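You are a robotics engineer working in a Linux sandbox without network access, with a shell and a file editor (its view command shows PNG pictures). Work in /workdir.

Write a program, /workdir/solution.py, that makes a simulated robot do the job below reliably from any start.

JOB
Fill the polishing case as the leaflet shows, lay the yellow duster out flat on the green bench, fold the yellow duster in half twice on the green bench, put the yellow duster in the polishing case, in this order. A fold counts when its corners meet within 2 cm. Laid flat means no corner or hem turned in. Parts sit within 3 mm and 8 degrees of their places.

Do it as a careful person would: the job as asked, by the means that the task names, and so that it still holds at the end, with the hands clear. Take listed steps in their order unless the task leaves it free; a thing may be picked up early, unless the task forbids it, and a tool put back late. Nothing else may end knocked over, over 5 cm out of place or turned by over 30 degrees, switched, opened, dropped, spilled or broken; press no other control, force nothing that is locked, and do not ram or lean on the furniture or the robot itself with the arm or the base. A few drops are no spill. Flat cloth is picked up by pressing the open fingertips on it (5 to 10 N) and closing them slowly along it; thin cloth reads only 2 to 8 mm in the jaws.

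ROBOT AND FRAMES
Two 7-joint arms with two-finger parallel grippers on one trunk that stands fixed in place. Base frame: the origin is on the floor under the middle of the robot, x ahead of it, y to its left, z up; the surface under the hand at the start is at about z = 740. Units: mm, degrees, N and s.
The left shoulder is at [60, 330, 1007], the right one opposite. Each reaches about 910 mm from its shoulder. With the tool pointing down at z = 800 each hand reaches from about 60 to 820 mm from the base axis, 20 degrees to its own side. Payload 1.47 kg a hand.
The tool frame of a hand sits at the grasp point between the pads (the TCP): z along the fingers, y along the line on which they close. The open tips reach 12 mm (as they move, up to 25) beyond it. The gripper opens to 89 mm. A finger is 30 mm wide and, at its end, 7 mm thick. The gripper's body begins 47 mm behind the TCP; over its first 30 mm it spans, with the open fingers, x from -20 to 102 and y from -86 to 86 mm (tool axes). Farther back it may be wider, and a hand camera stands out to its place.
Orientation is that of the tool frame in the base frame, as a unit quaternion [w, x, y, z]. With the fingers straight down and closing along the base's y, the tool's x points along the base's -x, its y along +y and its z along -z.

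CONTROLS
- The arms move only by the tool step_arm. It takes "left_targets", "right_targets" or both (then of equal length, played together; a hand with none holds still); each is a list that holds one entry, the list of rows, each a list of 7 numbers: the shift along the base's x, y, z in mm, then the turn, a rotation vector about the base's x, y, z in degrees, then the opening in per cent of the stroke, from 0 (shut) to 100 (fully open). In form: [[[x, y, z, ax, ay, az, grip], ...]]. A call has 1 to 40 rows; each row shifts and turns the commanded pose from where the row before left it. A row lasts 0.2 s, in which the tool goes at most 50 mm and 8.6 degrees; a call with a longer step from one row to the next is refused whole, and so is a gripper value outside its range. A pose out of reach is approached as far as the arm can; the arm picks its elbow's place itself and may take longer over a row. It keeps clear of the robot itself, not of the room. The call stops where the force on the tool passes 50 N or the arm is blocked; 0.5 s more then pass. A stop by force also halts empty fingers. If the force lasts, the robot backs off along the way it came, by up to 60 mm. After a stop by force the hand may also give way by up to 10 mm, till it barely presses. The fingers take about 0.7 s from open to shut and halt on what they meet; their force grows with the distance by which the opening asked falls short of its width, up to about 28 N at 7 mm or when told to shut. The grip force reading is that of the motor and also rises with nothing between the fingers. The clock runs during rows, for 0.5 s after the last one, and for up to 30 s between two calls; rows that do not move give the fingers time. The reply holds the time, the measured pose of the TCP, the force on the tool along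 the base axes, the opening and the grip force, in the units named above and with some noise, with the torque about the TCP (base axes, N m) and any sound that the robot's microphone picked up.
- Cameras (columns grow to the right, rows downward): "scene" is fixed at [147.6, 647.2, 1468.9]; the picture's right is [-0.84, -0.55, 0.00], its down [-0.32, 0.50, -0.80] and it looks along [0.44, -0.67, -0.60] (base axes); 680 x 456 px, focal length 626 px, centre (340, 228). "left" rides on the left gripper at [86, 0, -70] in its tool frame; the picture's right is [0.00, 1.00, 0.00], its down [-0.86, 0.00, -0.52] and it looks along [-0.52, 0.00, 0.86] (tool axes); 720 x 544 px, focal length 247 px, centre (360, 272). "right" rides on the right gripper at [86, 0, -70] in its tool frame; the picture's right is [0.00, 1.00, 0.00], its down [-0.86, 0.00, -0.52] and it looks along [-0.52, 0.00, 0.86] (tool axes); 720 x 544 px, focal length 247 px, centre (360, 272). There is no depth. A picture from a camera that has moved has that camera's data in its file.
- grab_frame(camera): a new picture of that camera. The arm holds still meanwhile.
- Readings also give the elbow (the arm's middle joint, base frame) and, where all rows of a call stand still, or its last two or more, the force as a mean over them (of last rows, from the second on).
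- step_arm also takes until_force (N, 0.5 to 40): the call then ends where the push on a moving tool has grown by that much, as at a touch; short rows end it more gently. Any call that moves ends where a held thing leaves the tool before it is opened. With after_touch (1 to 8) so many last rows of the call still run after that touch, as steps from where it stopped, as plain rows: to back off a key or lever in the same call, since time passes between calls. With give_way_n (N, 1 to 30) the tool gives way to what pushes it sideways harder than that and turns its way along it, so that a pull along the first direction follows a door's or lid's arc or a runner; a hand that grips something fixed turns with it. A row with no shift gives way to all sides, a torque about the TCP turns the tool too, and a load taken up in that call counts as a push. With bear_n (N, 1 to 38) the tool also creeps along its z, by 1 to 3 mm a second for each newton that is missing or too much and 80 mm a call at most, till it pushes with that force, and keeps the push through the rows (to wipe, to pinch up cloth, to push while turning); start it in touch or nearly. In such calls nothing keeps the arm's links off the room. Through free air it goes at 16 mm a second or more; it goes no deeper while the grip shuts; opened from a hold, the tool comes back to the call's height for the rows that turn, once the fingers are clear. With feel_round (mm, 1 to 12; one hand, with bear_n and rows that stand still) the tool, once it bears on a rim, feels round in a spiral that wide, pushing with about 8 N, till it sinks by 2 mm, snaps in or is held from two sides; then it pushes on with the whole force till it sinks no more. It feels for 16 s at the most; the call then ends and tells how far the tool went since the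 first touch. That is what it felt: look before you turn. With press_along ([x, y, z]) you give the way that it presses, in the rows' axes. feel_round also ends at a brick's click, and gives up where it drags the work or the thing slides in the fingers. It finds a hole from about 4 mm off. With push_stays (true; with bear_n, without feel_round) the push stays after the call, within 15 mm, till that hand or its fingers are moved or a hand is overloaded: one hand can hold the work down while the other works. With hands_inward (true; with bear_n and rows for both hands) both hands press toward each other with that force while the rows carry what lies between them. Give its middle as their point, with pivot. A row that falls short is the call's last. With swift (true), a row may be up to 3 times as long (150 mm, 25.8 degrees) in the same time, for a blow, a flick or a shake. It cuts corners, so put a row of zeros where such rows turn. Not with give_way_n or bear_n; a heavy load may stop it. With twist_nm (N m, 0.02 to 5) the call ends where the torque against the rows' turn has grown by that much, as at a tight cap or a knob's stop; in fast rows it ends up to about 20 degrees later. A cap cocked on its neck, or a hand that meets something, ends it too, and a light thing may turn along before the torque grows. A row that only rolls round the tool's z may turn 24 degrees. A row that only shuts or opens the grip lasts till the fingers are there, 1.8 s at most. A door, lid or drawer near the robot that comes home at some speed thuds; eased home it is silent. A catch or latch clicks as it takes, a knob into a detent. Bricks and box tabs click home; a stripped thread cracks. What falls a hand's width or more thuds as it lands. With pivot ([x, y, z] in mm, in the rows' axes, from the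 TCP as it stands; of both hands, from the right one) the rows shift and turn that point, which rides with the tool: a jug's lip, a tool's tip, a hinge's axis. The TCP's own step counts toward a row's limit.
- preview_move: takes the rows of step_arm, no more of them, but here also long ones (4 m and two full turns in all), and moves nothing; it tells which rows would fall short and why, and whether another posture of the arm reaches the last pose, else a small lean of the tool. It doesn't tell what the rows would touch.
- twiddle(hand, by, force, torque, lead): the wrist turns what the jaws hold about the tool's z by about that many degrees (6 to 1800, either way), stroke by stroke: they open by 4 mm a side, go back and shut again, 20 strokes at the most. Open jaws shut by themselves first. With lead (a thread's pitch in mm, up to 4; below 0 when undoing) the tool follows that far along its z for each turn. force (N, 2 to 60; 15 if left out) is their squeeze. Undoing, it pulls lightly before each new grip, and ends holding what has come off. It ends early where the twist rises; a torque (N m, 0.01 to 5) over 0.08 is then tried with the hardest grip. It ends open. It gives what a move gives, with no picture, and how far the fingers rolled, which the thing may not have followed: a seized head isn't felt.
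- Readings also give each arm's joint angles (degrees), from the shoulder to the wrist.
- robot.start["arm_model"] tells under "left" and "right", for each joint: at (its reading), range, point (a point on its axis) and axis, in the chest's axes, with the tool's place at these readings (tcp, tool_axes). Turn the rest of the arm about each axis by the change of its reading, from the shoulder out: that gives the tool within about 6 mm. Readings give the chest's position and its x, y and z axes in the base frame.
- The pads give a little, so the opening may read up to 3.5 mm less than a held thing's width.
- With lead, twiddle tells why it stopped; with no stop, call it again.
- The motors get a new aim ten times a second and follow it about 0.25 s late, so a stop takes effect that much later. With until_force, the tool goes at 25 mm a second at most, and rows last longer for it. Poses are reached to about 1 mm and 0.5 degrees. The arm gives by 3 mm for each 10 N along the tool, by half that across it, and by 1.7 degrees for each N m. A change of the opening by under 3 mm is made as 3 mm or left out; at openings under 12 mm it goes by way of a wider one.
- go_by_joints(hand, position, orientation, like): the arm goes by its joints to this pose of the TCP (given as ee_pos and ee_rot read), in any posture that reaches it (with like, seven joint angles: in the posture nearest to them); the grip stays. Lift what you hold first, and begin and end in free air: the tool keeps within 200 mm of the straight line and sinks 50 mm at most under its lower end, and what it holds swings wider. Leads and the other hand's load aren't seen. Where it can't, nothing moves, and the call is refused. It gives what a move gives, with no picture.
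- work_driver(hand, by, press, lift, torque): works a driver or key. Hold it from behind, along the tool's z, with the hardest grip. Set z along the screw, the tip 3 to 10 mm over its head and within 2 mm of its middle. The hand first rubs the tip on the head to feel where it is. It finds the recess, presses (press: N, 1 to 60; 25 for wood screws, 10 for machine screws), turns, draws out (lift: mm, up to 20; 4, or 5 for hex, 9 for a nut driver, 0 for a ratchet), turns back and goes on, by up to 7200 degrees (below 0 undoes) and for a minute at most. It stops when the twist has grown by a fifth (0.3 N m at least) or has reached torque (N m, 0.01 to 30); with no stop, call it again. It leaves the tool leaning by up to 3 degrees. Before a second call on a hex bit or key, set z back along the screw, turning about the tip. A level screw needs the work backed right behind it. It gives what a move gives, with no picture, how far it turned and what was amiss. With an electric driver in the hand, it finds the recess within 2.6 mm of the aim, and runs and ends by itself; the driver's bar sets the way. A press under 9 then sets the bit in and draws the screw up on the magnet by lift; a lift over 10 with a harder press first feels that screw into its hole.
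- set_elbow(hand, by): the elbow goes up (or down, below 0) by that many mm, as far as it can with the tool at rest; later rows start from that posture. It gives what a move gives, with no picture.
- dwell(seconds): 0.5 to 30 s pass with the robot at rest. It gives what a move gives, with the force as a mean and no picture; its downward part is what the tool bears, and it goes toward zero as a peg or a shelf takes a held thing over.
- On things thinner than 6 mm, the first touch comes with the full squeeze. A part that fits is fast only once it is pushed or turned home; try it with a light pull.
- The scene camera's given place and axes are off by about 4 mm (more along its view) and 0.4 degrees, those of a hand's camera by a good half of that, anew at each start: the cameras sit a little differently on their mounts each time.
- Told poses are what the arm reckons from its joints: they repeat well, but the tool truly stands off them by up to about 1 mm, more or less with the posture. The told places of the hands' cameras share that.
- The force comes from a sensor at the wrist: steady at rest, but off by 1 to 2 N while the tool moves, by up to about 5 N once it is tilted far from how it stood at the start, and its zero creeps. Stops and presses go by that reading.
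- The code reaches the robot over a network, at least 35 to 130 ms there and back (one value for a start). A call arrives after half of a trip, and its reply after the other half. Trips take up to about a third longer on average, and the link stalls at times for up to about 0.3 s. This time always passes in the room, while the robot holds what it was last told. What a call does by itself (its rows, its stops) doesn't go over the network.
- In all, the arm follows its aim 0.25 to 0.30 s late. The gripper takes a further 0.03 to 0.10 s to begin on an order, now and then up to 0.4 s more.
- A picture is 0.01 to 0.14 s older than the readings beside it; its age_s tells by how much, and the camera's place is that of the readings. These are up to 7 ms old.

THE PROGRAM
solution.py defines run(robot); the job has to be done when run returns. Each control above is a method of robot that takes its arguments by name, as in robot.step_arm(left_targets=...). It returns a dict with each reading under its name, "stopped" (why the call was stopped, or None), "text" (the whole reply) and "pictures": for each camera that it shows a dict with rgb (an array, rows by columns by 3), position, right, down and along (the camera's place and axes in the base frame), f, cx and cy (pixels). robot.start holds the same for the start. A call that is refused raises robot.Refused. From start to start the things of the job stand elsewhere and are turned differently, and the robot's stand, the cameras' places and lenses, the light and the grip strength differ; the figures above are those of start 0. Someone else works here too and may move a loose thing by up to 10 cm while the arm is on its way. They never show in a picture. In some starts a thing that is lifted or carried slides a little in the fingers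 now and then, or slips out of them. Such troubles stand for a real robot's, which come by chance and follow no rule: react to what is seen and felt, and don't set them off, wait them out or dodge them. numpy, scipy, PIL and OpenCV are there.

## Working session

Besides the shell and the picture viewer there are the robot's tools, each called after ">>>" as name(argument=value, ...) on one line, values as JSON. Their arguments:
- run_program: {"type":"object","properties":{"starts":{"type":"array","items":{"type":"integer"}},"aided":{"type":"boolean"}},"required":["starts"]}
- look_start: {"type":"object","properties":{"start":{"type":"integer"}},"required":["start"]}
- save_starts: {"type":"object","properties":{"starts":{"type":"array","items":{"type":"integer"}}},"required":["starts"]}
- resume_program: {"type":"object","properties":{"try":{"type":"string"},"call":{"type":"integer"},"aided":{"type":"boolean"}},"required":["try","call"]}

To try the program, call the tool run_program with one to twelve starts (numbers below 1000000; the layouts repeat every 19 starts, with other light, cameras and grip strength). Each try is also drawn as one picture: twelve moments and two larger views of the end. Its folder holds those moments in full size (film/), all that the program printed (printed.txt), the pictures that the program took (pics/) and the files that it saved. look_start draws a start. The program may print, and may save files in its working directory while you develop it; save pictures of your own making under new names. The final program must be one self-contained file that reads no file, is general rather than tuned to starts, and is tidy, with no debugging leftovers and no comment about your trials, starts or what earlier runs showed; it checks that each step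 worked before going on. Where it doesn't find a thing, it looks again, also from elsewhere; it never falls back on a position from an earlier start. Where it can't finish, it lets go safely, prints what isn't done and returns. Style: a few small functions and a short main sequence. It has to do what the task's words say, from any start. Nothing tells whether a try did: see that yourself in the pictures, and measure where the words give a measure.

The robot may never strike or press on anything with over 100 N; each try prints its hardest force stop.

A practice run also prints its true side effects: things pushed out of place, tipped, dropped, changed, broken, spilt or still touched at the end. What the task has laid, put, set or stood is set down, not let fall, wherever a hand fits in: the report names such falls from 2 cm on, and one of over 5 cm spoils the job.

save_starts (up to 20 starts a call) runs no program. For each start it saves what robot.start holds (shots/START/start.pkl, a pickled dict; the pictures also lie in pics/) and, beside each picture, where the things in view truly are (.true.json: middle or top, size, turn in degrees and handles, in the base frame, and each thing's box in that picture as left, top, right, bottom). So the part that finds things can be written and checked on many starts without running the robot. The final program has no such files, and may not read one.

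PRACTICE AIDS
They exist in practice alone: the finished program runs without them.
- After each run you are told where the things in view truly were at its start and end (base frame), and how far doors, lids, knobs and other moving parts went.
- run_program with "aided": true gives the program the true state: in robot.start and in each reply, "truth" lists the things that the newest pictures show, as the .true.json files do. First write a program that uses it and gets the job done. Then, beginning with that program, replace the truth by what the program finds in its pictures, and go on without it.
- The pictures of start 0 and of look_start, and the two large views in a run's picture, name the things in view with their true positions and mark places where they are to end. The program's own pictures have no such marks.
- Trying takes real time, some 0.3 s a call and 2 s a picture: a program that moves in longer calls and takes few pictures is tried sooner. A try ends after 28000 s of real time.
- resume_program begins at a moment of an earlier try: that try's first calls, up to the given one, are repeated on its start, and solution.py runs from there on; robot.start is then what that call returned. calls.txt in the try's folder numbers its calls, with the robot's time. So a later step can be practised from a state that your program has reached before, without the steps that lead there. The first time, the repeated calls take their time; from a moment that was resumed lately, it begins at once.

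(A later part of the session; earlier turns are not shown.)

View /workdir/dev/a.png

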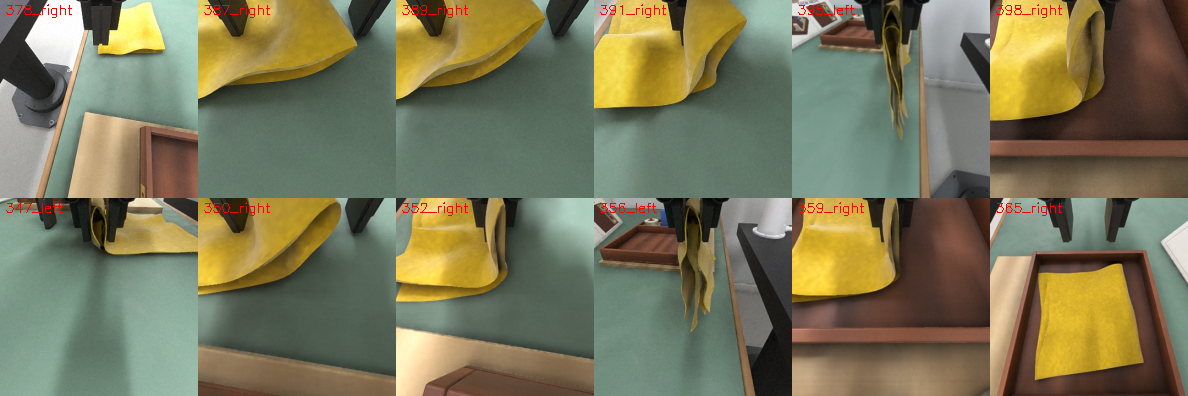

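```bash
cd /workdir; ls; wc -l src/* dev/*.py; cat src/a_core.py
```

```text
__pycache__
dev
pics
runs
shots
solution.py
src
start0
  230 src/a_core.py
   79 src/b_see.py
  234 src/c_case.py
  241 src/d_cloth.py
   43 src/hook_cloth.py
   51 dev/base.py
   59 dev/cl.py
   10 dev/data.py
   19 dev/e1.py
   21 dev/e10.py
   19 dev/e11.py
   22 dev/e12.py
   16 dev/e13.py
   11 dev/e14.py
   17 dev/e15.py
    9 dev/e16.py
   30 dev/e17.py
   20 dev/e18.py
   19 dev/e19.py
   20 dev/e2.py
   28 dev/e3.py
   10 dev/e4.py
   15 dev/e5.py
   17 dev/e6.py
   18 dev/e7.py
   11 dev/e8.py
   17 dev/e9.py
   24 dev/ex.py
    8 dev/fake.py
   37 dev/fold2_edge.py
   31 dev/fold2_mid.py
   61 dev/hook.py
   12 dev/m1.py
   31 dev/m2.py
   12 dev/m3.py
   14 dev/m4.py
   24 dev/m5.py
   10 dev/mont.py
   12 dev/montage.py
   15 dev/rect.py
    9 dev/side.py
   11 dev/strip.py
   11 dev/truths.py
   55 dev/w.py
   63 dev/x.py
   15 dev/x_fold1.py
   20 dev/x_full.py
 1761 total
"""Fill the polishing case, lay the duster flat, fold it twice and put it in the case.

Lengths are in mm and angles in degrees, in the base frame. A hand's pose is that of the point
between its shut fingertips. At yaw 0 the hand's camera is on the robot's side; lean tips the hand
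toward its camera, tilt turns it so that one finger stands lower than the other.
"""
import itertools

import cv2
import numpy as np
from scipy import ndimage, optimize
from scipy.spatial.transform import Rotation

BENCH = 740.0       # height of the bench top
TIP = 24.0          # shut fingertips beyond the TCP
OPEN = 88.8         # widest gap of the jaws
HANDS = ('left', 'right')
SHOULDER = {'left': np.array([60.0, 330.0]), 'right': np.array([60.0, -330.0])}
KEEP = np.nan       # in a pose: leave this value as it is


class Trouble(Exception):
    """A step did not come out as it should."""


# ---------------------------------------------------------------- geometry

def unit(v):
    return np.asarray(v, float) / np.linalg.norm(v)


def heading(v):
    return np.degrees(np.arctan2(v[1], v[0]))


def toward(angle):
    return np.array([np.cos(np.radians(angle)), np.sin(np.radians(angle))])


def left_of(v):
    return np.array([-v[1], v[0]])


def pose(xy=(KEEP, KEEP), z=KEEP, yaw=KEEP, lean=0.0, tilt=0.0, gap=KEEP):
    return np.array([xy[0], xy[1], z, yaw, lean, tilt, gap], float)


def stay(gap=KEEP):
    return pose(lean=KEEP, tilt=KEEP, gap=gap)


def attitude(p):
    return Rotation.from_euler('ZXY', [p[3], p[5], 180 - p[4]], degrees=True)


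def pose_of(point, turn, gap=KEEP):
    yaw, tilt, lean = (turn * Rotation.from_euler('y', 180, degrees=True)).as_euler('ZXY', degrees=True)
    return pose(point, point[2], yaw, -lean, tilt, gap)


def place(points, p):
    """Points given in a pose's own axes (z down, y along the closing line), in the base frame."""
    return p[:3] + attitude(p).apply(np.array(points, float))


def offset(p, shift=(0, 0, 0), spin=0.0, gap=KEEP):
    """The pose shifted along its own axes and spun round its own z."""
    return pose_of(place(shift, p), attitude(p) * Rotation.from_euler('z', spin, degrees=True), gap)


def carried(p, before, after):
    """Where p gets to when it is fixed to something that goes from one pose to another."""
    turn = attitude(after) * attitude(before).inv()
    return pose_of(after[:3] + turn.apply(p[:3] - before[:3]), turn * attitude(p))


def tcp(p):
    return place([0, 0, -TIP], p)


def wrist_yaw(hand, xy, yaw):
    """The same yaw, counted so that the wrist never rolls through its end stop."""
    stop = heading(xy - SHOULDER[hand])
    return stop + (yaw - stop) % 360


# ---------------------------------------------------------------- robot

class View:
    """A picture with its camera's geometry."""

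    def __init__(self, picture, error=(0, 0, 0)):
        self.rgb = np.asarray(picture['rgb'], np.float32)
        self.axes = np.array([picture[k] for k in ('right', 'down', 'along')], float)
        self.origin = np.array(picture['position'], float) - error
        self.focal, self.centre = picture['f'], np.array([picture['cx'], picture['cy']]) - 0.5

    def pixels(self, points):
        local = (np.asarray(points, float) - self.origin) @ self.axes.T
        return local[..., :2] / np.maximum(local[..., 2:], 1) * self.focal + self.centre

    def on_level(self, pixels, z):
        """Where these pixels' rays meet the level z."""
        local = (np.asarray(pixels, float) - self.centre) / self.focal
        rays = local @ self.axes[:2] + self.axes[2]
        return self.origin[:2] + rays[..., :2] * (z - self.origin[2]) / np.minimum(rays[..., 2:], -1e-3)

    def sample(self, image, points, outside=0):
        """The image's values at a grid of points in space."""
        where = self.pixels(points).astype(np.float32)
        return cv2.remap(image, where[..., 0], where[..., 1], cv2.INTER_LINEAR, borderValue=[outside] * 3)


def grid(low, high, z, step=1.0):
    xs, ys = (np.arange(a, b, step) for a, b in zip(low, high))
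    return np.stack(np.meshgrid(xs, ys, [z], indexing='ij'), -1)[:, :, 0]


class Rig:
    """The two arms, driven by poses."""

    def __init__(self, robot):
        self.robot, self.state = robot, robot.start
        self.asked = {h: self.gap(h) for h in HANDS}
        self.camera_error = {h: np.zeros(3) for h in HANDS}      # in the tool's axes

    def gap(self, hand):
        return self.state[hand + '_finger_gap']

    def force(self, hand):
        return np.array(self.state[hand + '_force'])

    def at(self, hand):
        turn = Rotation.from_quat(np.roll(self.state[hand + '_ee_rot'], -1))
        p = pose_of(self.state[hand + '_ee_pos'] + turn.apply([0, 0, TIP]), turn, self.asked[hand])
        p[3] = wrist_yaw(hand, p[:2], p[3])
        return p

    def path(self, ways, speed):
        """For each hand the poses, row by row, through its waypoints; the hands keep in step."""
        path = {h: [self.at(h)] for h in ways}
        for goals in zip(*ways.values()):
            legs = {}
            for hand, goal in zip(ways, goals):
                start = path[hand][-1]
                goal = np.where(np.isnan(goal), start, goal)
                goal[3] = wrist_yaw(hand, goal[:2], goal[3])
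                legs[hand] = start, goal
            count = int(max(max(np.linalg.norm(b[:3] - a[:3]) / speed, np.linalg.norm(b[3:6] - a[3:6]) / 7.5)
                            for a, b in legs.values())) + 1
            for hand, (a, b) in legs.items():
                path[hand] += [np.append(a[:6] + (b - a)[:6] * (k + 1) / count, b[6]) for k in range(count)]
        return path

    def play(self, path, **options):
        rows = {h: [[*(tcp(b) - tcp(a)), *(attitude(b) * attitude(a).inv()).as_rotvec(degrees=True),
                     np.clip(100 * b[6] / OPEN, 0, 100)] for a, b in zip(p, p[1:])] for h, p in path.items()}
        for first in range(0, max(map(len, rows.values())), 40):
            part = {h + '_targets': [np.array(r[first:first + 40]).tolist()] for h, r in rows.items()}
            self.state = self.robot.step_arm(**part, **options)
            if self.state['stopped']:
                break
        self.asked.update({h: p[-1][6] for h, p in path.items()})
        return self.state['stopped']

    def move(self, ways, speed=40.0, **options):
        """Move the hands through their waypoints, at most `speed` mm a row. Returns why it stopped.

        A slow move goes on once more after a stop by a force that does not last.
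        """
        path = self.path(ways, speed)
        stopped = self.play(path, **options)
        if stopped and 'force' in stopped and speed <= 30 and not options:
            note('force stop', stopped)
            done = np.argmin(sum(np.linalg.norm((p[:-1] - self.at(h))[:, :6], axis=1) for h, p in path.items()))
            stopped = self.play(self.path({h: p[done + 1:] for h, p in path.items()}, speed))
        missed = [h for h, p in path.items() if np.linalg.norm(self.at(h)[:3] - p[-1][:3]) > 15]
        if missed and not options:
            raise Trouble(f'the {missed[0]} hand did not get there: {stopped or "out of reach"}')
        return stopped

    def go(self, hand, *way, **options):
        return self.move({hand: way}, **options)

    def press(self, hands, force):
        self.move({h: [stay()] * 3 for h in hands}, bear_n=force)

    def rise(self, hands, z):
        self.move({h: [pose(z=max(z, self.at(h)[2]), lean=KEEP, tilt=KEEP)] for h in hands})

    def unwind(self, hand, goal):
        """Go to a pose by the joints, into the plain elbow-up posture."""
        side = 1 if hand == 'right' else -1
        azimuth = heading(goal[:2] - SHOULDER[hand])
        like = [side * azimuth, 10, 0, 110, 0, 65, side * (180 - (goal[3] - azimuth) % 360)]
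        self.state = self.robot.go_by_joints(hand=hand, position=tcp(goal).tolist(), like=np.array(like).tolist(),
                                             orientation=np.roll(attitude(goal).as_quat(), 1).tolist())

    def look(self, hand):
        self.go(hand, stay(), stay(), stay())
        picture = self.robot.grab_frame(camera=hand)['pictures'][hand]
        return View(picture, attitude(self.at(hand)).apply(self.camera_error[hand]))

    def look_from(self, hand, xy, z, yaw):
        """A picture with the camera straight over xy and the fingertips at z."""
        self.rise([hand], z)
        self.go(hand, pose(xy + 86 * toward(yaw), KEEP, yaw), pose(z=z))
        return self.look(hand)

    def calibrate(self, hand, yaw, seen, seen_opposite, height_error=0.0):
        """Learn the camera's offset from one point's place as seen at this yaw and at the opposite one."""
        error = np.append((seen - seen_opposite) / 2, height_error)
        self.camera_error[hand] += attitude(pose(yaw=yaw)).inv().apply(error)

    def look_down(self, hand, xy, height, yaw):
        """A picture from that height over the bench, with xy in the part that the fingers leave free."""
        spot = xy + toward(yaw) * (86 - 0.22 * height)
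        reach = spot - SHOULDER[hand]
        spot = SHOULDER[hand] + unit(reach) * min(np.linalg.norm(reach), 560)
        self.go(hand, pose(spot, BENCH + height - 70 - TIP, yaw, gap=OPEN))
        return self.look(hand)


REST = {'left': pose((420, 400), 1000, 270, gap=OPEN), 'right': pose((420, -300), 1000, 90, gap=OPEN)}


def park(rig, hand):
    rig.rise([hand], 900)
    rig.go(hand, REST[hand])
```

```bash
cd /workdir; cat src/b_see.py
```

```text
# ---------------------------------------------------------------- seeing

def tint(view, name):
    """A picture that runs from 0 to 1 as the view takes on that colour."""
    r, g, b = np.moveaxis(np.log(cv2.GaussianBlur(view.rgb, (0, 0), 0.7) + 4), -1, 0)
    score = {'red': (r - g - 0.45) / 0.3,
             'blue': (b - g - 0.05) / 0.3,
             'white': (b - 4.5 - 1.5 * np.maximum(r - b - 0.1, 0) - 2 * np.maximum(g - r, 0)) / 0.8,
             'brown': (r - g - 0.12) / 0.15,
             'green': (g - r) / 0.12}[name]
    return np.clip(score, 0, 1)


def box(x, y, size, middle=(0, 0)):
    """Distance outside a rectangle; below 0 within it."""
    return np.maximum(np.abs(x - middle[0]) - size[0] / 2, np.abs(y - middle[1]) - size[1] / 2)


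def ring(inner, outer):
    return lambda x, y: np.abs(np.hypot(x, y) - (inner + outer) / 2) - (outer - inner) / 2


def match(view, marks, reach, points, yaws):
    """Where on a level grid the marks, a shape for each colour, stand out most: (contrast, pose)."""
    step = points[1, 0, 0] - points[0, 0, 0]
    pictures = {colour: view.sample(tint(view, colour), points) for colour in marks}
    span = step * np.arange(-(reach // step), reach // step + 1)
    x, y = np.meshgrid(span, span, indexing='ij')
    found = []
    for yaw in yaws:
        (c, s), contrast = toward(yaw), 1.0
        for colour, shape in marks.items():
            distance = shape(-c * x - s * y, c * y - s * x)
            body, border = distance < 0, (distance > 0) & (distance < 3 + 2 * step)
            contrast = np.minimum(contrast, cv2.filter2D(pictures[colour], -1, body / body.sum() - border / border.sum()))
        best = np.unravel_index(contrast.argmax(), contrast.shape)
        found.append((contrast[best], pose(points[best], points[best][2], yaw)))
    return max(found, key=lambda f: f[0])


def loop(*corners):
    """A closed outline as points 3 mm apart."""
    ends = zip(corners, corners[1:] + corners[:1])
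    sides = [np.linspace(a, b, int(np.linalg.norm(np.subtract(b, a)) / 3), endpoint=False) for a, b in ends]
    return np.vstack(sides + [corners[:1]])


def rectangle(size, middle=(0, 0), z=0):
    return loop(*[(middle[0] + i * size[0] / 2, middle[1] + j * size[1] / 2, z)
                  for i, j in ((1, 1), (-1, 1), (-1, -1), (1, -1))])


def circle(radius):
    return np.insert(radius * toward(np.linspace(0, 360, 49)).T, 2, 0, axis=1)


def fit(views, outlines, start, spans):
    """The pose, within about spans of start, that lays the outlines on the views' edges: (their strength, pose)."""
    pieces = np.vstack([np.stack([o[:-1], o[1:]], 1) for o in outlines]).reshape(-1, 3)
    slopes = [np.gradient(cv2.GaussianBlur(np.sqrt(v.rgb), (0, 0), 1.0), axis=(1, 0)) for v in views]
    moves = np.eye(len(spans), 7)[np.nonzero(spans)] * np.pad(spans, (0, 7 - len(spans)))

    def misfit(amounts):
        points, total = place(pieces, start + amounts @ moves), 0.0
        for view, slope in zip(views, slopes):
            ends = view.pixels(points).reshape(-1, 2, 2)
            run, middle = ends[:, 1] - ends[:, 0], ends.mean(1)[None].astype(np.float32)
            run /= np.linalg.norm(run, axis=1, keepdims=True) + 1e-9
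            gx, gy = (cv2.remap(g, middle, None, cv2.INTER_LINEAR)[0] for g in slope)
            total -= np.sqrt(np.linalg.norm(gx * run[:, 1:] - gy * run[:, :1], axis=1) + 0.05).mean()
        return total

    trials = np.random.default_rng(0).triangular(-1, 0, 1, (2000, len(moves)))
    simplex = np.eye(len(moves) + 1, len(moves), -1) / 6
    fits = [optimize.minimize(misfit, t, method='Nelder-Mead', options=dict(initial_simplex=t + simplex, xatol=0.005))
            for t in sorted(trials, key=misfit)[:12]]
    best = min(fits, key=lambda f: f.fun)
    return -best.fun / len(views), start + best.x @ moves
```

```bash
cd /workdir; cat src/c_case.py
```

```text
# ---------------------------------------------------------------- the case and its parts

RIM, INLAY = 784.0, 774.0       # heights of the case's rim and of the inlay on which the parts stand
PLACES = {'blue': (4.5, 98), 'red': (-36, 98), 'white': (-76.5, 98), 'wheel': (62, 98)}
CASE = [rectangle((208, 300)), rectangle((196, 90), (0, 99)), rectangle((196, 192), (0, -48)),
        *[rectangle((32, 40), PLACES[name], -3) for name in ('blue', 'red', 'white')]]
UPRIGHT, WHEEL = (22, 30, 62), (54, 54, 20)
BAR_SIZES = [UPRIGHT, (62, 30, 22), (62, 22, 30)]
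OVER = 880.0                    # fingertips at this height carry a part clear over the others


class Case:
    """The case's pose (x away from the robot, y to the right) and the x of the bench's front edge."""

    def __init__(self, rig):
        self.find(rig)
        spot = self.at(*PLACES['red'])
        one, other = (fit([rig.look_from('right', spot, OVER, yaw)], CASE, self.pose, (12, 12, 10, 2))[1] for yaw in (270, 90))
        rig.calibrate('right', 270, one[:2], other[:2], (one[2] + other[2]) / 2 - RIM)
        self.pose = pose((one[:2] + other[:2]) / 2, RIM, other[3])
        note('calibrated', one, other, rig.camera_error['right'])

    def at(self, x, y):
        return place((x, y, 0), self.pose)[:2]

    def find(self, rig):
        def wood(x, y):
            return np.maximum(box(x, y, (208, 300)), -box(x, y, (196, 90), (0, 99)))

        for xy in (560, -270), (640, -350), (480, -100), (560, -500):
            view = rig.look_from('right', xy, 1120, 180)
            contrast, self.pose = match(view, {'brown': wood}, 200, grid((200, -750), (850, 200), RIM, 3), range(140, 221, 2))
            lane = grid(self.pose[:2] + (-400, 170), self.pose[:2] + (-100, 380), BENCH)
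            beyond = np.median(view.sample(tint(view, 'green'), lane), axis=1) < 0.4
            note('case', contrast, self.pose)
            if contrast > 0.4 and beyond.any():
                self.front = lane[beyond][:, 0, 0].max()
                return
        raise Trouble('the case is not to be seen')

    def measure(self, view):
        """Take the case's pose anew from a close picture. False if the case is not about where it was."""
        strength, found = fit([view], CASE, self.pose, (8, 8, 3, 2))
        note('measure', strength, found, found - self.pose)
        if strength > 0.55:
            self.pose = pose(found, RIM, found[3])
        return strength > 0.55


class Part:
    """A bar or the wheel; its pose is that of its top face's middle."""

    def __init__(self, name, size, where):
        self.name, self.size, self.pose = name, size, where
        self.upright = size in (UPRIGHT, WHEEL)

    def top(self):
        if self.name == 'wheel':
            return [circle(27), circle(13.5)]
        return [rectangle(np.subtract(self.size[:2], 0.4))]

    def seat(self, case):
        return pose(case.at(*PLACES[self.name]), INLAY + self.size[2], case.pose[3])

    def seated(self, case):
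        off = self.pose - self.seat(case)
        return self.upright and np.linalg.norm(off[:2]) < 3.5 and abs(off[2]) < 7


def sight(view, name, low, high, step):
    """The likeliest place of a part within a box: (contrast, part)."""
    found = []
    for size, base in itertools.product([WHEEL] if name == 'wheel' else BAR_SIZES, (BENCH, BENCH + 12, INLAY)):
        if name == 'wheel':
            marks, yaws = {'white': ring(13.5, 27), 'brown': ring(6.5, 13.5)}, [180]
        else:
            marks, yaws = {name: lambda x, y: box(x, y, size)}, range(90, 270, 10)
        contrast, where = match(view, marks, 44, grid(low, high, base + size[2], step), yaws)
        found.append((contrast, Part(name, size, where)))
    return max(found, key=lambda f: f[0])


def inspect(rig, name, xy):
    """Measure a part from straight above; None if it is not near xy."""
    for _ in range(3):
        view = rig.look_from('right', xy, OVER, 90)
        contrast, part = sight(view, name, xy - 60, xy + 60, 1)
        off, xy = np.linalg.norm(part.pose[:2] - xy), part.pose[:2]
        note('inspect', name, contrast, off, part.size)
        if contrast < 0.4:
            break
        if off < 9 and name == 'wheel':
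            views = [view, rig.look_from('right', xy - (0, 80), OVER, 90)]
            _, top = fit(views, part.top(), part.pose, (5, 5, 16, 0, 28, 28))
            slant = (place((0, 0, 10), top) - top[:3])[:2]
            part.upright = np.linalg.norm(slant) < 1.2
            part.pose = pose(top[:2] + slant * (not part.upright), top[2], heading(slant))
            return part
        if off < 9 and contrast > 0.6:
            _, part.pose = fit([view], part.top(), part.pose, (3, 3, 16, 8))
            return part
    return None


def survey(rig, case, names):
    """Look over the bench, from one place after another, until all these parts are found."""
    parts, y = {}, case.pose[1]
    for camera in (20, -230), (20, 20), (230, -200), (230, 60), (20, -420), (20, 220):
        view = rig.look_from('right', (case.front + camera[0], y + camera[1]), 1040, 90)
        low, high = (case.front + 8, y + camera[1] - 110), (min(case.pose[0] + 98, case.front + camera[0] + 150), y + camera[1] + 230)
        for name in [n for n in names if n not in parts]:
            contrast, part = sight(view, name, low, high, 2)
            note('survey', name, contrast, part.pose)
            part = contrast > 0.3 and inspect(rig, name, part.pose[:2])
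            if part:
                parts[name] = part
        if len(parts) == len(names):
            return parts
    raise Trouble(f'not to be seen: {", ".join(n for n in names if n not in parts)}')


def best_grip(part, others, case):
    """The grip with room round the fingers: the hand's pose, and whether the part can go in when held so."""
    around = np.vstack([place(np.vstack(CASE), case.pose)] + [place(p.top()[0], p.pose) for p in others if p is not part])
    grips = []
    for spin in range(0, 360, 180 if not part.upright else 15 if part.name == 'wheel' else 90):
        width = part.size[1 if spin % 180 == 0 else 0]
        hold = offset(part.pose, (0, 0, min(26, 0.65 * part.size[2])), spin, width + 12)
        x, y, z = attitude(hold).inv().apply(around - hold[:3]).T
        room = np.max([np.abs(x) - 15, np.abs(y) - hold[6] / 2 - 7 + 0.35 * z, z], axis=0).min()
        roll = abs((hold[3] - heading(hold[:2] - SHOULDER['right'])) % 360 - 180)
        ready = part.upright and width == part.size[1]
        if roll < 155:
            grips.append((min(room, 8) + 7 * ready - roll / 100, hold, ready))
    return max(grips, key=lambda g: g[0])[1:]


def take(rig, hold):
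    """Come in along the fingers, grip and lift. Returns the hand's pose at the grip."""
    near = offset(hold, (0, 0, -34), gap=hold[6])
    rig.go('right', pose(near, OVER, near[3], gap=hold[6]), near, stay())
    if rig.go('right', hold, until_force=8):
        note('touched', rig.at('right') - hold)
        rig.go('right', offset(rig.at('right'), (0, 0, -2)))
    rig.go('right', stay(0), stay(), stay())
    gripped = rig.at('right')
    note('shut', rig.gap('right'))
    if abs(rig.gap('right') - (hold[6] - 12)) > 7:
        release(rig)
        raise Trouble('the fingers did not shut on the part')
    rig.rise(['right'], OVER)
    if rig.gap('right') < 10:
        raise Trouble('the part has slipped')
    return gripped


def release(rig):
    rig.go('right', stay(rig.gap('right') + 12), stay())
    rig.rise(['right'], OVER)


def set_down(rig, spot, lean=0.0):
    """Lower what the hand holds till it touches the bench, and let go."""
    rig.rise(['right'], OVER)
    rig.go('right', pose(spot, OVER, 180, lean), pose(z=BENCH + 70, lean=lean), stay(), stay())
    rig.go('right', pose(z=BENCH + 3, lean=lean), until_force=4)
    note('set down', rig.at('right'))
    release(rig)


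def stand_up(rig, spot, width):
    """Take the bar that lies at this spot slantwise by its near end, and swing it upright."""
    take(rig, pose(spot - (12, 0), BENCH + 14, 180, -50, gap=width + 12))
    set_down(rig, spot, 40)


def insert(rig, case, part, gripped):
    """Bring the held part over its place and push it home."""
    for _ in range(3):
        home = carried(gripped, part.pose, part.seat(case))
        rig.go('right', pose(home, OVER, *home[3:]))
        if case.measure(rig.look('right')):
            break
        case.find(rig)
    t = TRUTH.get((NAMES[part.name], False))
    note('held', t and (np.array(t['centre']) - place((0, 0, part.size[2] / 2), carried(part.pose, gripped, rig.at('right'))), t['tilt']))
    home = carried(gripped, part.pose, part.seat(case))
    rig.go('right', pose(home, home[2] + (44 if part.name == 'wheel' else 28), *home[3:]), stay(), stay())
    rig.go('right', pose(home, home[2] - 9, *home[3:]), until_force=10)
    note('down', rig.at('right')[:3] - home[:3])
    if rig.at('right')[2] > home[2] + 6:
        rig.go('right', stay(), stay(), bear_n=12, feel_round=4)
        note('felt', rig.at('right')[:3] - home[:3])
    if rig.at('right')[2] > home[2] + 6 or rig.gap('right') < 10:
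        raise Trouble('the part does not go in')
    release(rig)


def fit_part(rig, case, parts, name):
    """Bring one part to its place; after each go, look where it is."""
    clearing = np.array([case.front + 130, case.pose[1] - 290])
    for _ in range(8):
        part = parts[name] = inspect(rig, name, parts[name].pose[:2]) or survey(rig, case, [name])[name]
        note(name, part.size, part.pose, part.pose[:3] - truth(name))
        if part.seated(case):
            return
        hold, ready = best_grip(part, parts.values(), case)
        note('grip', ready, hold)
        part.pose[3] = hold[3]
        try:
            gripped = take(rig, hold)
            if ready:
                insert(rig, case, part, gripped)
                part.pose = part.seat(case)
            else:
                part.pose[:2] = clearing
                set_down(rig, clearing)
                if part.size not in (UPRIGHT, WHEEL):
                    stand_up(rig, clearing, part.size[1])
        except Trouble as e:
            report(rig, e)
            if rig.asked['right'] == 0 and rig.gap('right') > 10:
                part.pose[:2] = clearing
                set_down(rig, clearing)
            rig.rise(['right'], 940)
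            rig.unwind('right', REST['right'])
    raise Trouble(f'the {name} part is not in its place')


def fill_case(rig, case):
    parts = survey(rig, case, PLACES)
    for name in PLACES:
        fit_part(rig, case, parts, name)
```

```bash
cd /workdir; cat src/d_cloth.py; cat dev/hook.py; cat dev/x_full.py
```

```text
# ---------------------------------------------------------------- the duster

SIDE = 300.0        # the duster's edge
BITE = 48.0         # length of cloth that a pinch gathers


class Site:
    """Where the duster is laid out (its near right corner) and where its folded strip goes (the middle)."""

    def __init__(self, rig, case):
        y = case.pose[1]
        view = rig.look_from('right', (case.front + 100, y + 130), 1040, 90)
        lane = grid((case.front + 45, y + 60), (case.front + 110, y + 300), BENCH + 8)
        taken = np.median(view.sample(tint(view, 'green'), lane), axis=0) < 0.3
        self.front, self.free_from = case.front, lane[0, taken, 1].max(initial=y + 150) + 5
        x = min(case.front + 40, 375)
        self.corner = np.array([x, max(self.free_from + 30, -60)])
        self.strip = np.array([x + 160, max(self.free_from + 65, -25) + 75])
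        note('site', self.front - case.pose[0], self.free_from - y)


def yellow(rgb):
    """Above 0 on the duster, below 0 on the green bench and on grey things."""
    r, g, b = np.moveaxis(rgb, -1, 0)
    return (np.minimum(r, 1.25 * g) - b) / (r + g + b + 30) - 0.09


def duster_patch(view, low, high, z=BENCH + 2):
    """The duster's silhouette within a box, as points a millimetre apart, and whether all of it shows."""
    points = grid(low, high, z)
    score = view.sample(yellow(cv2.GaussianBlur(view.rgb, (0, 0), 0.7)), points, outside=-1)
    labels, _ = ndimage.label(ndimage.binary_opening(score > 0, iterations=2))
    votes = np.bincount(labels[score > 0.16], minlength=2)[1:]
    if votes.max() < 2500:
        return None, False
    patch = ndimage.binary_fill_holes(labels == votes.argmax() + 1)
    patch = ndimage.binary_dilation(patch, iterations=4, mask=patch | (score > 0))
    columns, rows = view.pixels(points[patch]).T
    height, width = view.rgb.shape[:2]
    whole = min(columns.min(), rows.min(), width - columns.max(), 0.56 * height - rows.max()) > 3
    return points[patch][:, :2], whole


def find_duster(rig, site, guess, height=450, yaw=270):
    """Look at the duster from above until all of it is in the picture."""
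    others = [site.corner + (300, 400), site.corner + (150, 100), site.corner + (300, 200)]
    for _ in range(5):
        view = rig.look_down('left', guess, height, yaw)
        patch, whole = duster_patch(view, (site.front + 1, site.free_from), site.corner + (720, 620))
        if whole:
            return patch
        if patch is None and not others:
            break
        guess = others.pop() if patch is None else (patch.min(0) + patch.max(0)) / 2
        height = min(height + 50, 520)
    raise Trouble('the duster is not to be seen')


def corners_of(patch):
    """The four corners of a silhouette, anticlockwise from the near right one."""
    hull = cv2.approxPolyDP(cv2.convexHull(patch.astype(np.float32)), 3, True)[:, 0].astype(float)
    bulk = [np.mean(np.linalg.norm(patch - p, axis=1) < 25) * len(patch) / (np.pi * 25 ** 2) for p in hull]

    def merit(pick):
        return cv2.contourArea(hull[list(pick)].astype(np.float32)) * (1 - np.mean([bulk[i] for i in pick]))

    if len(hull) < 4:
        raise Trouble('the duster shows no four corners')
    corners = hull[list(max(itertools.combinations(range(len(hull)), 4), key=merit))]
    return np.roll(corners, -corners.sum(1).argmin(), axis=0)


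def inside(patch, corner):
    """A spot for the fingertips just inside a corner."""
    return corner + 28 * unit(patch[np.linalg.norm(patch - corner, axis=1) < 35].mean(0) - corner)


def edge_along(patch, start, direction, width=12):
    """The silhouette's last point on the line from start in that direction."""
    offsets = patch - start
    lane = offsets[np.abs(offsets @ left_of(direction)) < width] @ direction
    if not len(lane):
        raise Trouble('the duster has lost its shape')
    return start + direction * np.sort(lane)[-min(len(lane), 6)]


def slide(rig, strokes):
    """Press the shut fingertips on the cloth and draw it from one spot to another."""
    rig.move({h: [pose(a, 860, REST[h][3], gap=0), pose(a, BENCH + 4)] for h, (a, _) in strokes.items()})
    rig.press(strokes, 4)
    rig.move({h: [pose(b)] for h, (_, b) in strokes.items()}, speed=12, bear_n=4)
    rig.rise(strokes, 860)


def lay_flat(rig, site):
    """Draw the corners out to those of a square until the duster covers all of it. Returns its silhouette."""
    square = site.corner + np.array([(0, 0), (SIDE, 0), (SIDE, SIDE), (0, SIDE)])
    spots = square + 20 * np.array([(1, 1), (-1, 1), (-1, -1), (1, -1)])
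    guess = site.corner + (330, 350)
    for _ in range(9):
        patch = find_duster(rig, site, guess)
        corners = corners_of(patch)
        off = np.linalg.norm(corners - square, axis=1)
        if off.max() < 7 and len(patch) > 0.94 * SIDE ** 2:
            return patch
        grips = np.array([inside(patch, c) for c in corners])
        goals = np.where(off[:, None] < 25, grips + square - corners, spots)
        if np.linalg.norm(grips[0] - SHOULDER['right']) > 670:
            slide(rig, {'left': (grips[0], spots[0] + (60, 40))})
            guess = spots[0] + (170, 150)
            continue
        left, right = (3, 0) if off[[0, 3]].max() > min(15, off[[1, 2]].max()) else (2, 1)
        slide(rig, {'left': (grips[left], goals[left]), 'right': (grips[right], goals[right])})
        park(rig, 'right')
        guess = square.mean(0)
    raise Trouble('the duster does not lie flat')


def closing(start, slip=0.0):
    """Waypoints on which the jaws shut slowly from this pose; the hand goes `slip` mm along its closing line."""
    gaps = [*np.arange(start[6] - 6, 15, -6), 0, 0, 0]
    along = left_of(toward(start[3])) * slip / start[6]
    tilts = [np.clip(start[5] * (start[6] + 7) / (g + 7), -5, 5) for g in gaps]
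    return [pose(start[:2] + along * (start[6] - g), KEEP, start[3], start[4], t, g) for g, t in zip(gaps, tilts)]


def pinch(rig, starts, force, slips=None):
    """Set the open fingertips on the cloth, press and gather it between them."""
    rig.move({h: [pose(p, BENCH + 50, *p[3:]), pose(p, BENCH + 3 + 0.26 * p[4], *p[3:])] for h, p in starts.items()})
    rig.press(starts, force)
    rig.move({h: closing(p, slips[h] if slips else 0) for h, p in starts.items()}, bear_n=force)
    if min(rig.gap(h) for h in starts) < 1:
        raise Trouble('the pinch caught no cloth')


def together(rig, *stages, **options):
    """Move both hands; each stage is a pair of poses, left and right."""
    return rig.move(dict(zip(HANDS, zip(*stages))), **options)


def fold_first(rig, site, patch):
    """Lift the duster by its middle line, turn it, and lay it down with the fold toward the case."""
    corners = corners_of(patch)
    ends = (corners[2] + corners[3]) / 2, (corners[0] + corners[1]) / 2
    line = unit(ends[0] - ends[1])
    ends = edge_along(patch, ends[0], line) - 19 * line, edge_along(patch, ends[1], -line) + 19 * line
    middle, half = (ends[0] + ends[1]) / 2, np.linalg.norm(ends[0] - ends[1]) / 2

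    def hands(xy, z, angle, gap=KEEP):
        return [pose(xy + side * half * toward(angle), z, angle + 180, gap=gap) for side in (1, -1)]

    start, angle = heading(line), 8.0
    across = -left_of(toward(angle))
    crease = site.strip + 75 * across
    hang = crease - 230 * across
    for hand, over in zip(HANDS, hands(middle, 900, start, BITE)):
        rig.unwind(hand, pose(over, 940, over[3]))
    together(rig, hands(middle, 900, start, BITE))
    pinch(rig, dict(zip(HANDS, hands(middle, BENCH, start, BITE))), 7)
    together(rig, *[hands(middle + (hang - middle) * k, 905, start + (angle - start) * k)
                    for k in np.linspace(0, 1, 6)], speed=20)
    probe(rig, 'hang1')
    together(rig, *[hands(crease - across * s, z, angle)
                    for s, z in ((230, 905), (230, 892), (120, 870), (30, 800), (0, 758))], speed=30)
    together(rig, hands(crease, 758, angle, 50), speed=15)
    together(rig, hands(crease + across * 10, 820, angle), speed=30)
    together(rig, [pose(site.strip + (60, 130), 960, 270), pose(site.strip + (-100, -150), 960, 100)])


def fold_second(rig, patch):
    """Take the strip's far end, both layers, and lay it over on the near end."""
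    corners = corners_of(patch)
    way = unit(corners[3] - corners[2])
    across = left_of(way)
    width = (edge_along(patch, corners[2] + way * 30, across) - corners[2]) @ across
    lanes = {'left': 25, 'right': width - 22}
    far = {h: edge_along(patch, corners[2] + across * lanes[h], -way, 15) for h in HANDS}
    near = {h: edge_along(patch, corners[3] + across * lanes[h], way) for h in HANDS}
    yaw = {'left': heading(across), 'right': heading(-across)}
    lean, ahead = {'left': 0, 'right': 10}, {'left': -1, 'right': 1}
    G = P['G']
    shift = across * P['aside']

    def hands(share, z, tilt, more=0.0, gap=KEEP, spread=5):
        """Poses at that share of the way, `more` mm further on, pointing back by tilt."""
        return [pose(far[h] + (near[h] + shift - far[h]) * share + way * more, z, yaw[h], lean[h] + spread, -tilt * ahead[h], gap)
                for h in HANDS]

    starts = dict(zip(HANDS, hands(0, BENCH, 0, G / 2 - 3, G, 0)))
    starts['left'][5] = -1.9
    rig.move({h: [pose(p[:2] + toward(p[3]) * -40, 860, *p[3:])] for h, p in starts.items()})
    pinch(rig, starts, 11, {h: ahead[h] * G / 2 for h in HANDS})
    together(rig, hands(0, 790, 0, G + 8), speed=12)
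    probe(rig, 'lift2')
    together(rig, hands(0.32, 830, 0), hands(0.5, 843, 5), hands(0.68, 820, 20), hands(1, 768, 40, -P['short']), speed=12)
    together(rig, hands(1, 768, 40, -P['short'], 40), speed=12)
    together(rig, hands(1, 808, 40, 40 - P['short']), speed=8)
    together(rig, hands(1, 830, 0, -70, 0), speed=30)
    probe(rig, 'let2')
    rig.go('right', pose(near['right'] + across * 100, 900, yaw['right']))
    rig.go('left', *[pose(near['left'] + way * s, z) for s, z in ((-70, 750), (20, 748), (20, 860))], speed=10)


def take_packet(rig, patch):
    """The left hand raises the last fold, and the right hand takes all layers there by their faces."""
    corners = corners_of(patch)
    across = unit(corners[1] - corners[2])
    way = -left_of(across)
    end, middle = (edge_along(patch, corners[2] + across * lane, -way, 15) for lane in (22, P['lane']))
    delta(rig, '')
    GL, G = P['GL'], 76
    start = pose(end + way * (GL / 2 - 3), BENCH, heading(across), 0, -4, GL)
    rig.go('left', pose(start, 860, *start[3:]))
    pinch(rig, {'left': start}, P['FL'], {'left': -GL / 2})
    held = rig.at('left')[:2]
    rig.go('left', pose(held + way * P['inn'], 743 + P['up'], lean=28), speed=8)
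    delta(rig, 'raise')
    grip = pose(middle + way * (P['deep'] - G / 2), BENCH + 3, heading(-across), 0, 2, G)
    rig.go('right', pose(grip[:2] + across * 60, 880, *grip[3:]), pose(grip, 815, *grip[3:]), grip, speed=25)
    rig.move({'right': [stay()] * 3}, bear_n=P['FR'], push_stays=True)
    rig.go('left', pose(held + way * P['follow'], lean=KEEP), speed=8)
    rig.go('right', *closing(grip, G / 2), bear_n=P['FR'])
    rig.go('left', stay(30), stay())
    rig.go('left', pose(held - across * 50, 830, lean=28), pose(held - across * 200, 900, 270, gap=OPEN), speed=25)
    delta(rig, 'clamp')
    held = rig.at('right')[:2]
    rig.go('right', pose(held + way * 10, 780), pose(held + way * 50, 850), pose(z=905), speed=12)
    return (middle - corners.mean(0)) @ across


def put_in_case(rig, case, aside):
    """Trail the hanging duster in over the case's near wall and lay it down."""
    def at(x, z, gap=KEEP):
        return pose(case.at(x, aside - 48), z, case.pose[3] - 90, gap=gap)

    end = 72 - P['deep']
    rig.go('right', at(-135, 905), at(-135, 870), at(-90, 840), at(end - 30, 805), at(end - 6, 782), at(end, 768), speed=12)
    delta(rig, 'laid')
    rig.go('right', at(end + 8, 768, 30), at(end + 15, 790), at(end + 35, 840), speed=8)
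    delta(rig, 'let')

import os, re
TRUTH = {}
NAMES = {'blue': 'blue compound bar', 'red': 'red compound bar', 'white': 'white compound bar', 'wheel': 'hard buffing wheel'}
def fmt(a):
    if isinstance(a, np.ndarray): return str([round(float(v), 1) for v in a.ravel() if not np.isnan(v)])
    if isinstance(a, tuple): return ' '.join(map(fmt, a))
    if isinstance(a, (float, np.floating)): return '%.2f' % a
    return str(a)
QUIET = ()
def note(*a):
    line = ' '.join(map(fmt, a))
    open('notes.txt', 'a').write(line + '\n')
    if a[0] in LOUD: print(line)
LOUD = ('felt', 'touched', 'force stop')
class Spy:
    def __init__(s, r): s.r = r
    def __getattr__(s, k): return getattr(s.r, k)
    n = 0
    def step_arm(s, **kw):
        rep = s.r.step_arm(**kw)
        import inspect as I
        names = [f.function for f in I.stack(0)[2:7] if f.function not in ('move', 'go', 'play', 'together', 'press', 'rise')]
        open('joints.txt', 'a').write('%.0f %s %s\n' % (rep['time_s'], names[0], ' | '.join('%s %s' % (np.round(rep[h + '_ee_pos']).astype(int).tolist(), np.round(rep[h + '_joint angles']).astype(int).tolist()) for h in HANDS).replace(',', '')))
        return rep
    def grab_frame(s, **kw):
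        rep = s.r.grab_frame(**kw)
        for t in rep.get('truth', []): TRUTH[t['name'], 'top' in t] = t
        return rep
def truth(name):
    t = TRUTH.get((NAMES[name], False))
    return np.full(3, np.nan) if t is None else np.array([*t['centre'][:2], t['foot_top_z'][1]])
def TC(): return np.array(TRUTH['yellow duster', False]['own_corners'], float)
def tc(tag, patch=None):
    if ('yellow duster', False) not in TRUTH: return
    c = TC(); sp = max(np.linalg.norm(a - b) for a in c for b in c)
    if tag == 'flat': s = 'seen-true %s area %.2f' % ((corners_of(patch) - c[:, :2]).round().astype(int).tolist(), len(patch) / 9e4)
    elif tag.startswith('fold1'):
        e = unit((c[2] + c[3] - c[0] - c[1])[:2]); f = lambda v: (round(v[:2] @ e), round(v[:2] @ left_of(e)))
        s = 'bottom-top near %s far %s len %.0f' % (f(c[1] - c[0]), f(c[2] - c[3]), np.linalg.norm(c[3] - c[0]))
    else: s = 'spread %.0f T1,T2,B2 - B1 %s' % (sp, (c[[0, 3, 2]] - c[1]).round().astype(int).tolist())
    print(tag, s)
RUN, START = map(int, re.search(r'(\d+)_start(\d+)', os.getcwd()).groups())
def report(rig, e):
    note('TROUBLE', e); print('TROUBLE', e, [rig.at(h).round().astype(int).tolist() for h in HANDS], [l[60:] for l in rig.state['text'].split('\n') if 'reach' in l])
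P = dict(G=56, short=39, aside=4, GL=36, FL=10, up=30, inn=6, deep=72, follow=22, lane=85, FR=5)
AIDED = [False]
def probe(rig, tag):
    if not AIDED[0]: return
    rig.robot.grab_frame(camera='left'); c = TC(); g = '%.1f %.1f' % (rig.gap('left'), rig.gap('right'))
    if tag == 'hang1': print(tag, g, 'B-T z near %.0f far %.0f' % (c[1, 2] - c[0, 2], c[2, 2] - c[3, 2]))
    elif tag == 'lift2': print(tag, g, 'B2, T2 - tips', (c[2:] - rig.at('left')[:3]).round().astype(int).tolist())
    elif tag == 'let2': tc(tag)
LAST = [None]
def delta(rig, tag):
    if not AIDED[0]: return
    rig.robot.grab_frame(camera='right'); c = TC(); d = np.vstack([c[[0, 3, 2]] - c[1], c[1]])[:, :2]
    if tag: print(tag, '%.1f %.1f' % (rig.gap('left'), rig.gap('right')), '|'.join('%d,%d' % tuple(v) for v in (d - LAST[0]).round()), end='; ')
    LAST[0] = d
def joints(rig, tag):
    note('joints', tag, *[np.array(rig.state[h + '_joint angles']).round() for h in HANDS])
def run(robot):
    rig = Rig(Spy(robot)); AIDED[0] = 'truth' in robot.start
    try:
        for h in HANDS: rig.unwind(h, REST[h])
        case = Case(rig)
        fill_case(rig, case); print('FILLED')
        site = Site(rig, case); park(rig, 'right')
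        patch = lay_flat(rig, site)
        one, other = (find_duster(rig, site, patch.mean(0), 400, yaw) for yaw in (90, 270))
        rig.calibrate('left', 90, one.mean(0), other.mean(0)); print('left error', rig.camera_error['left'].round(1))
        patch = other + (one.mean(0) - other.mean(0)) / 2; tc('flat', patch)
        fold_first(rig, site, patch)
        patch = find_duster(rig, site, site.strip, 300); tc('fold1')
        fold_second(rig, patch)
        patch = find_duster(rig, site, site.strip - (70, 0), 300); tc('fold2')
        aside = take_packet(rig, patch)
        put_in_case(rig, case, aside)
        rig.look_from('right', case.at(0, -20), 950, 90); tc('case')
        park(rig, 'right')
    except Trouble as e: report(rig, e)
```

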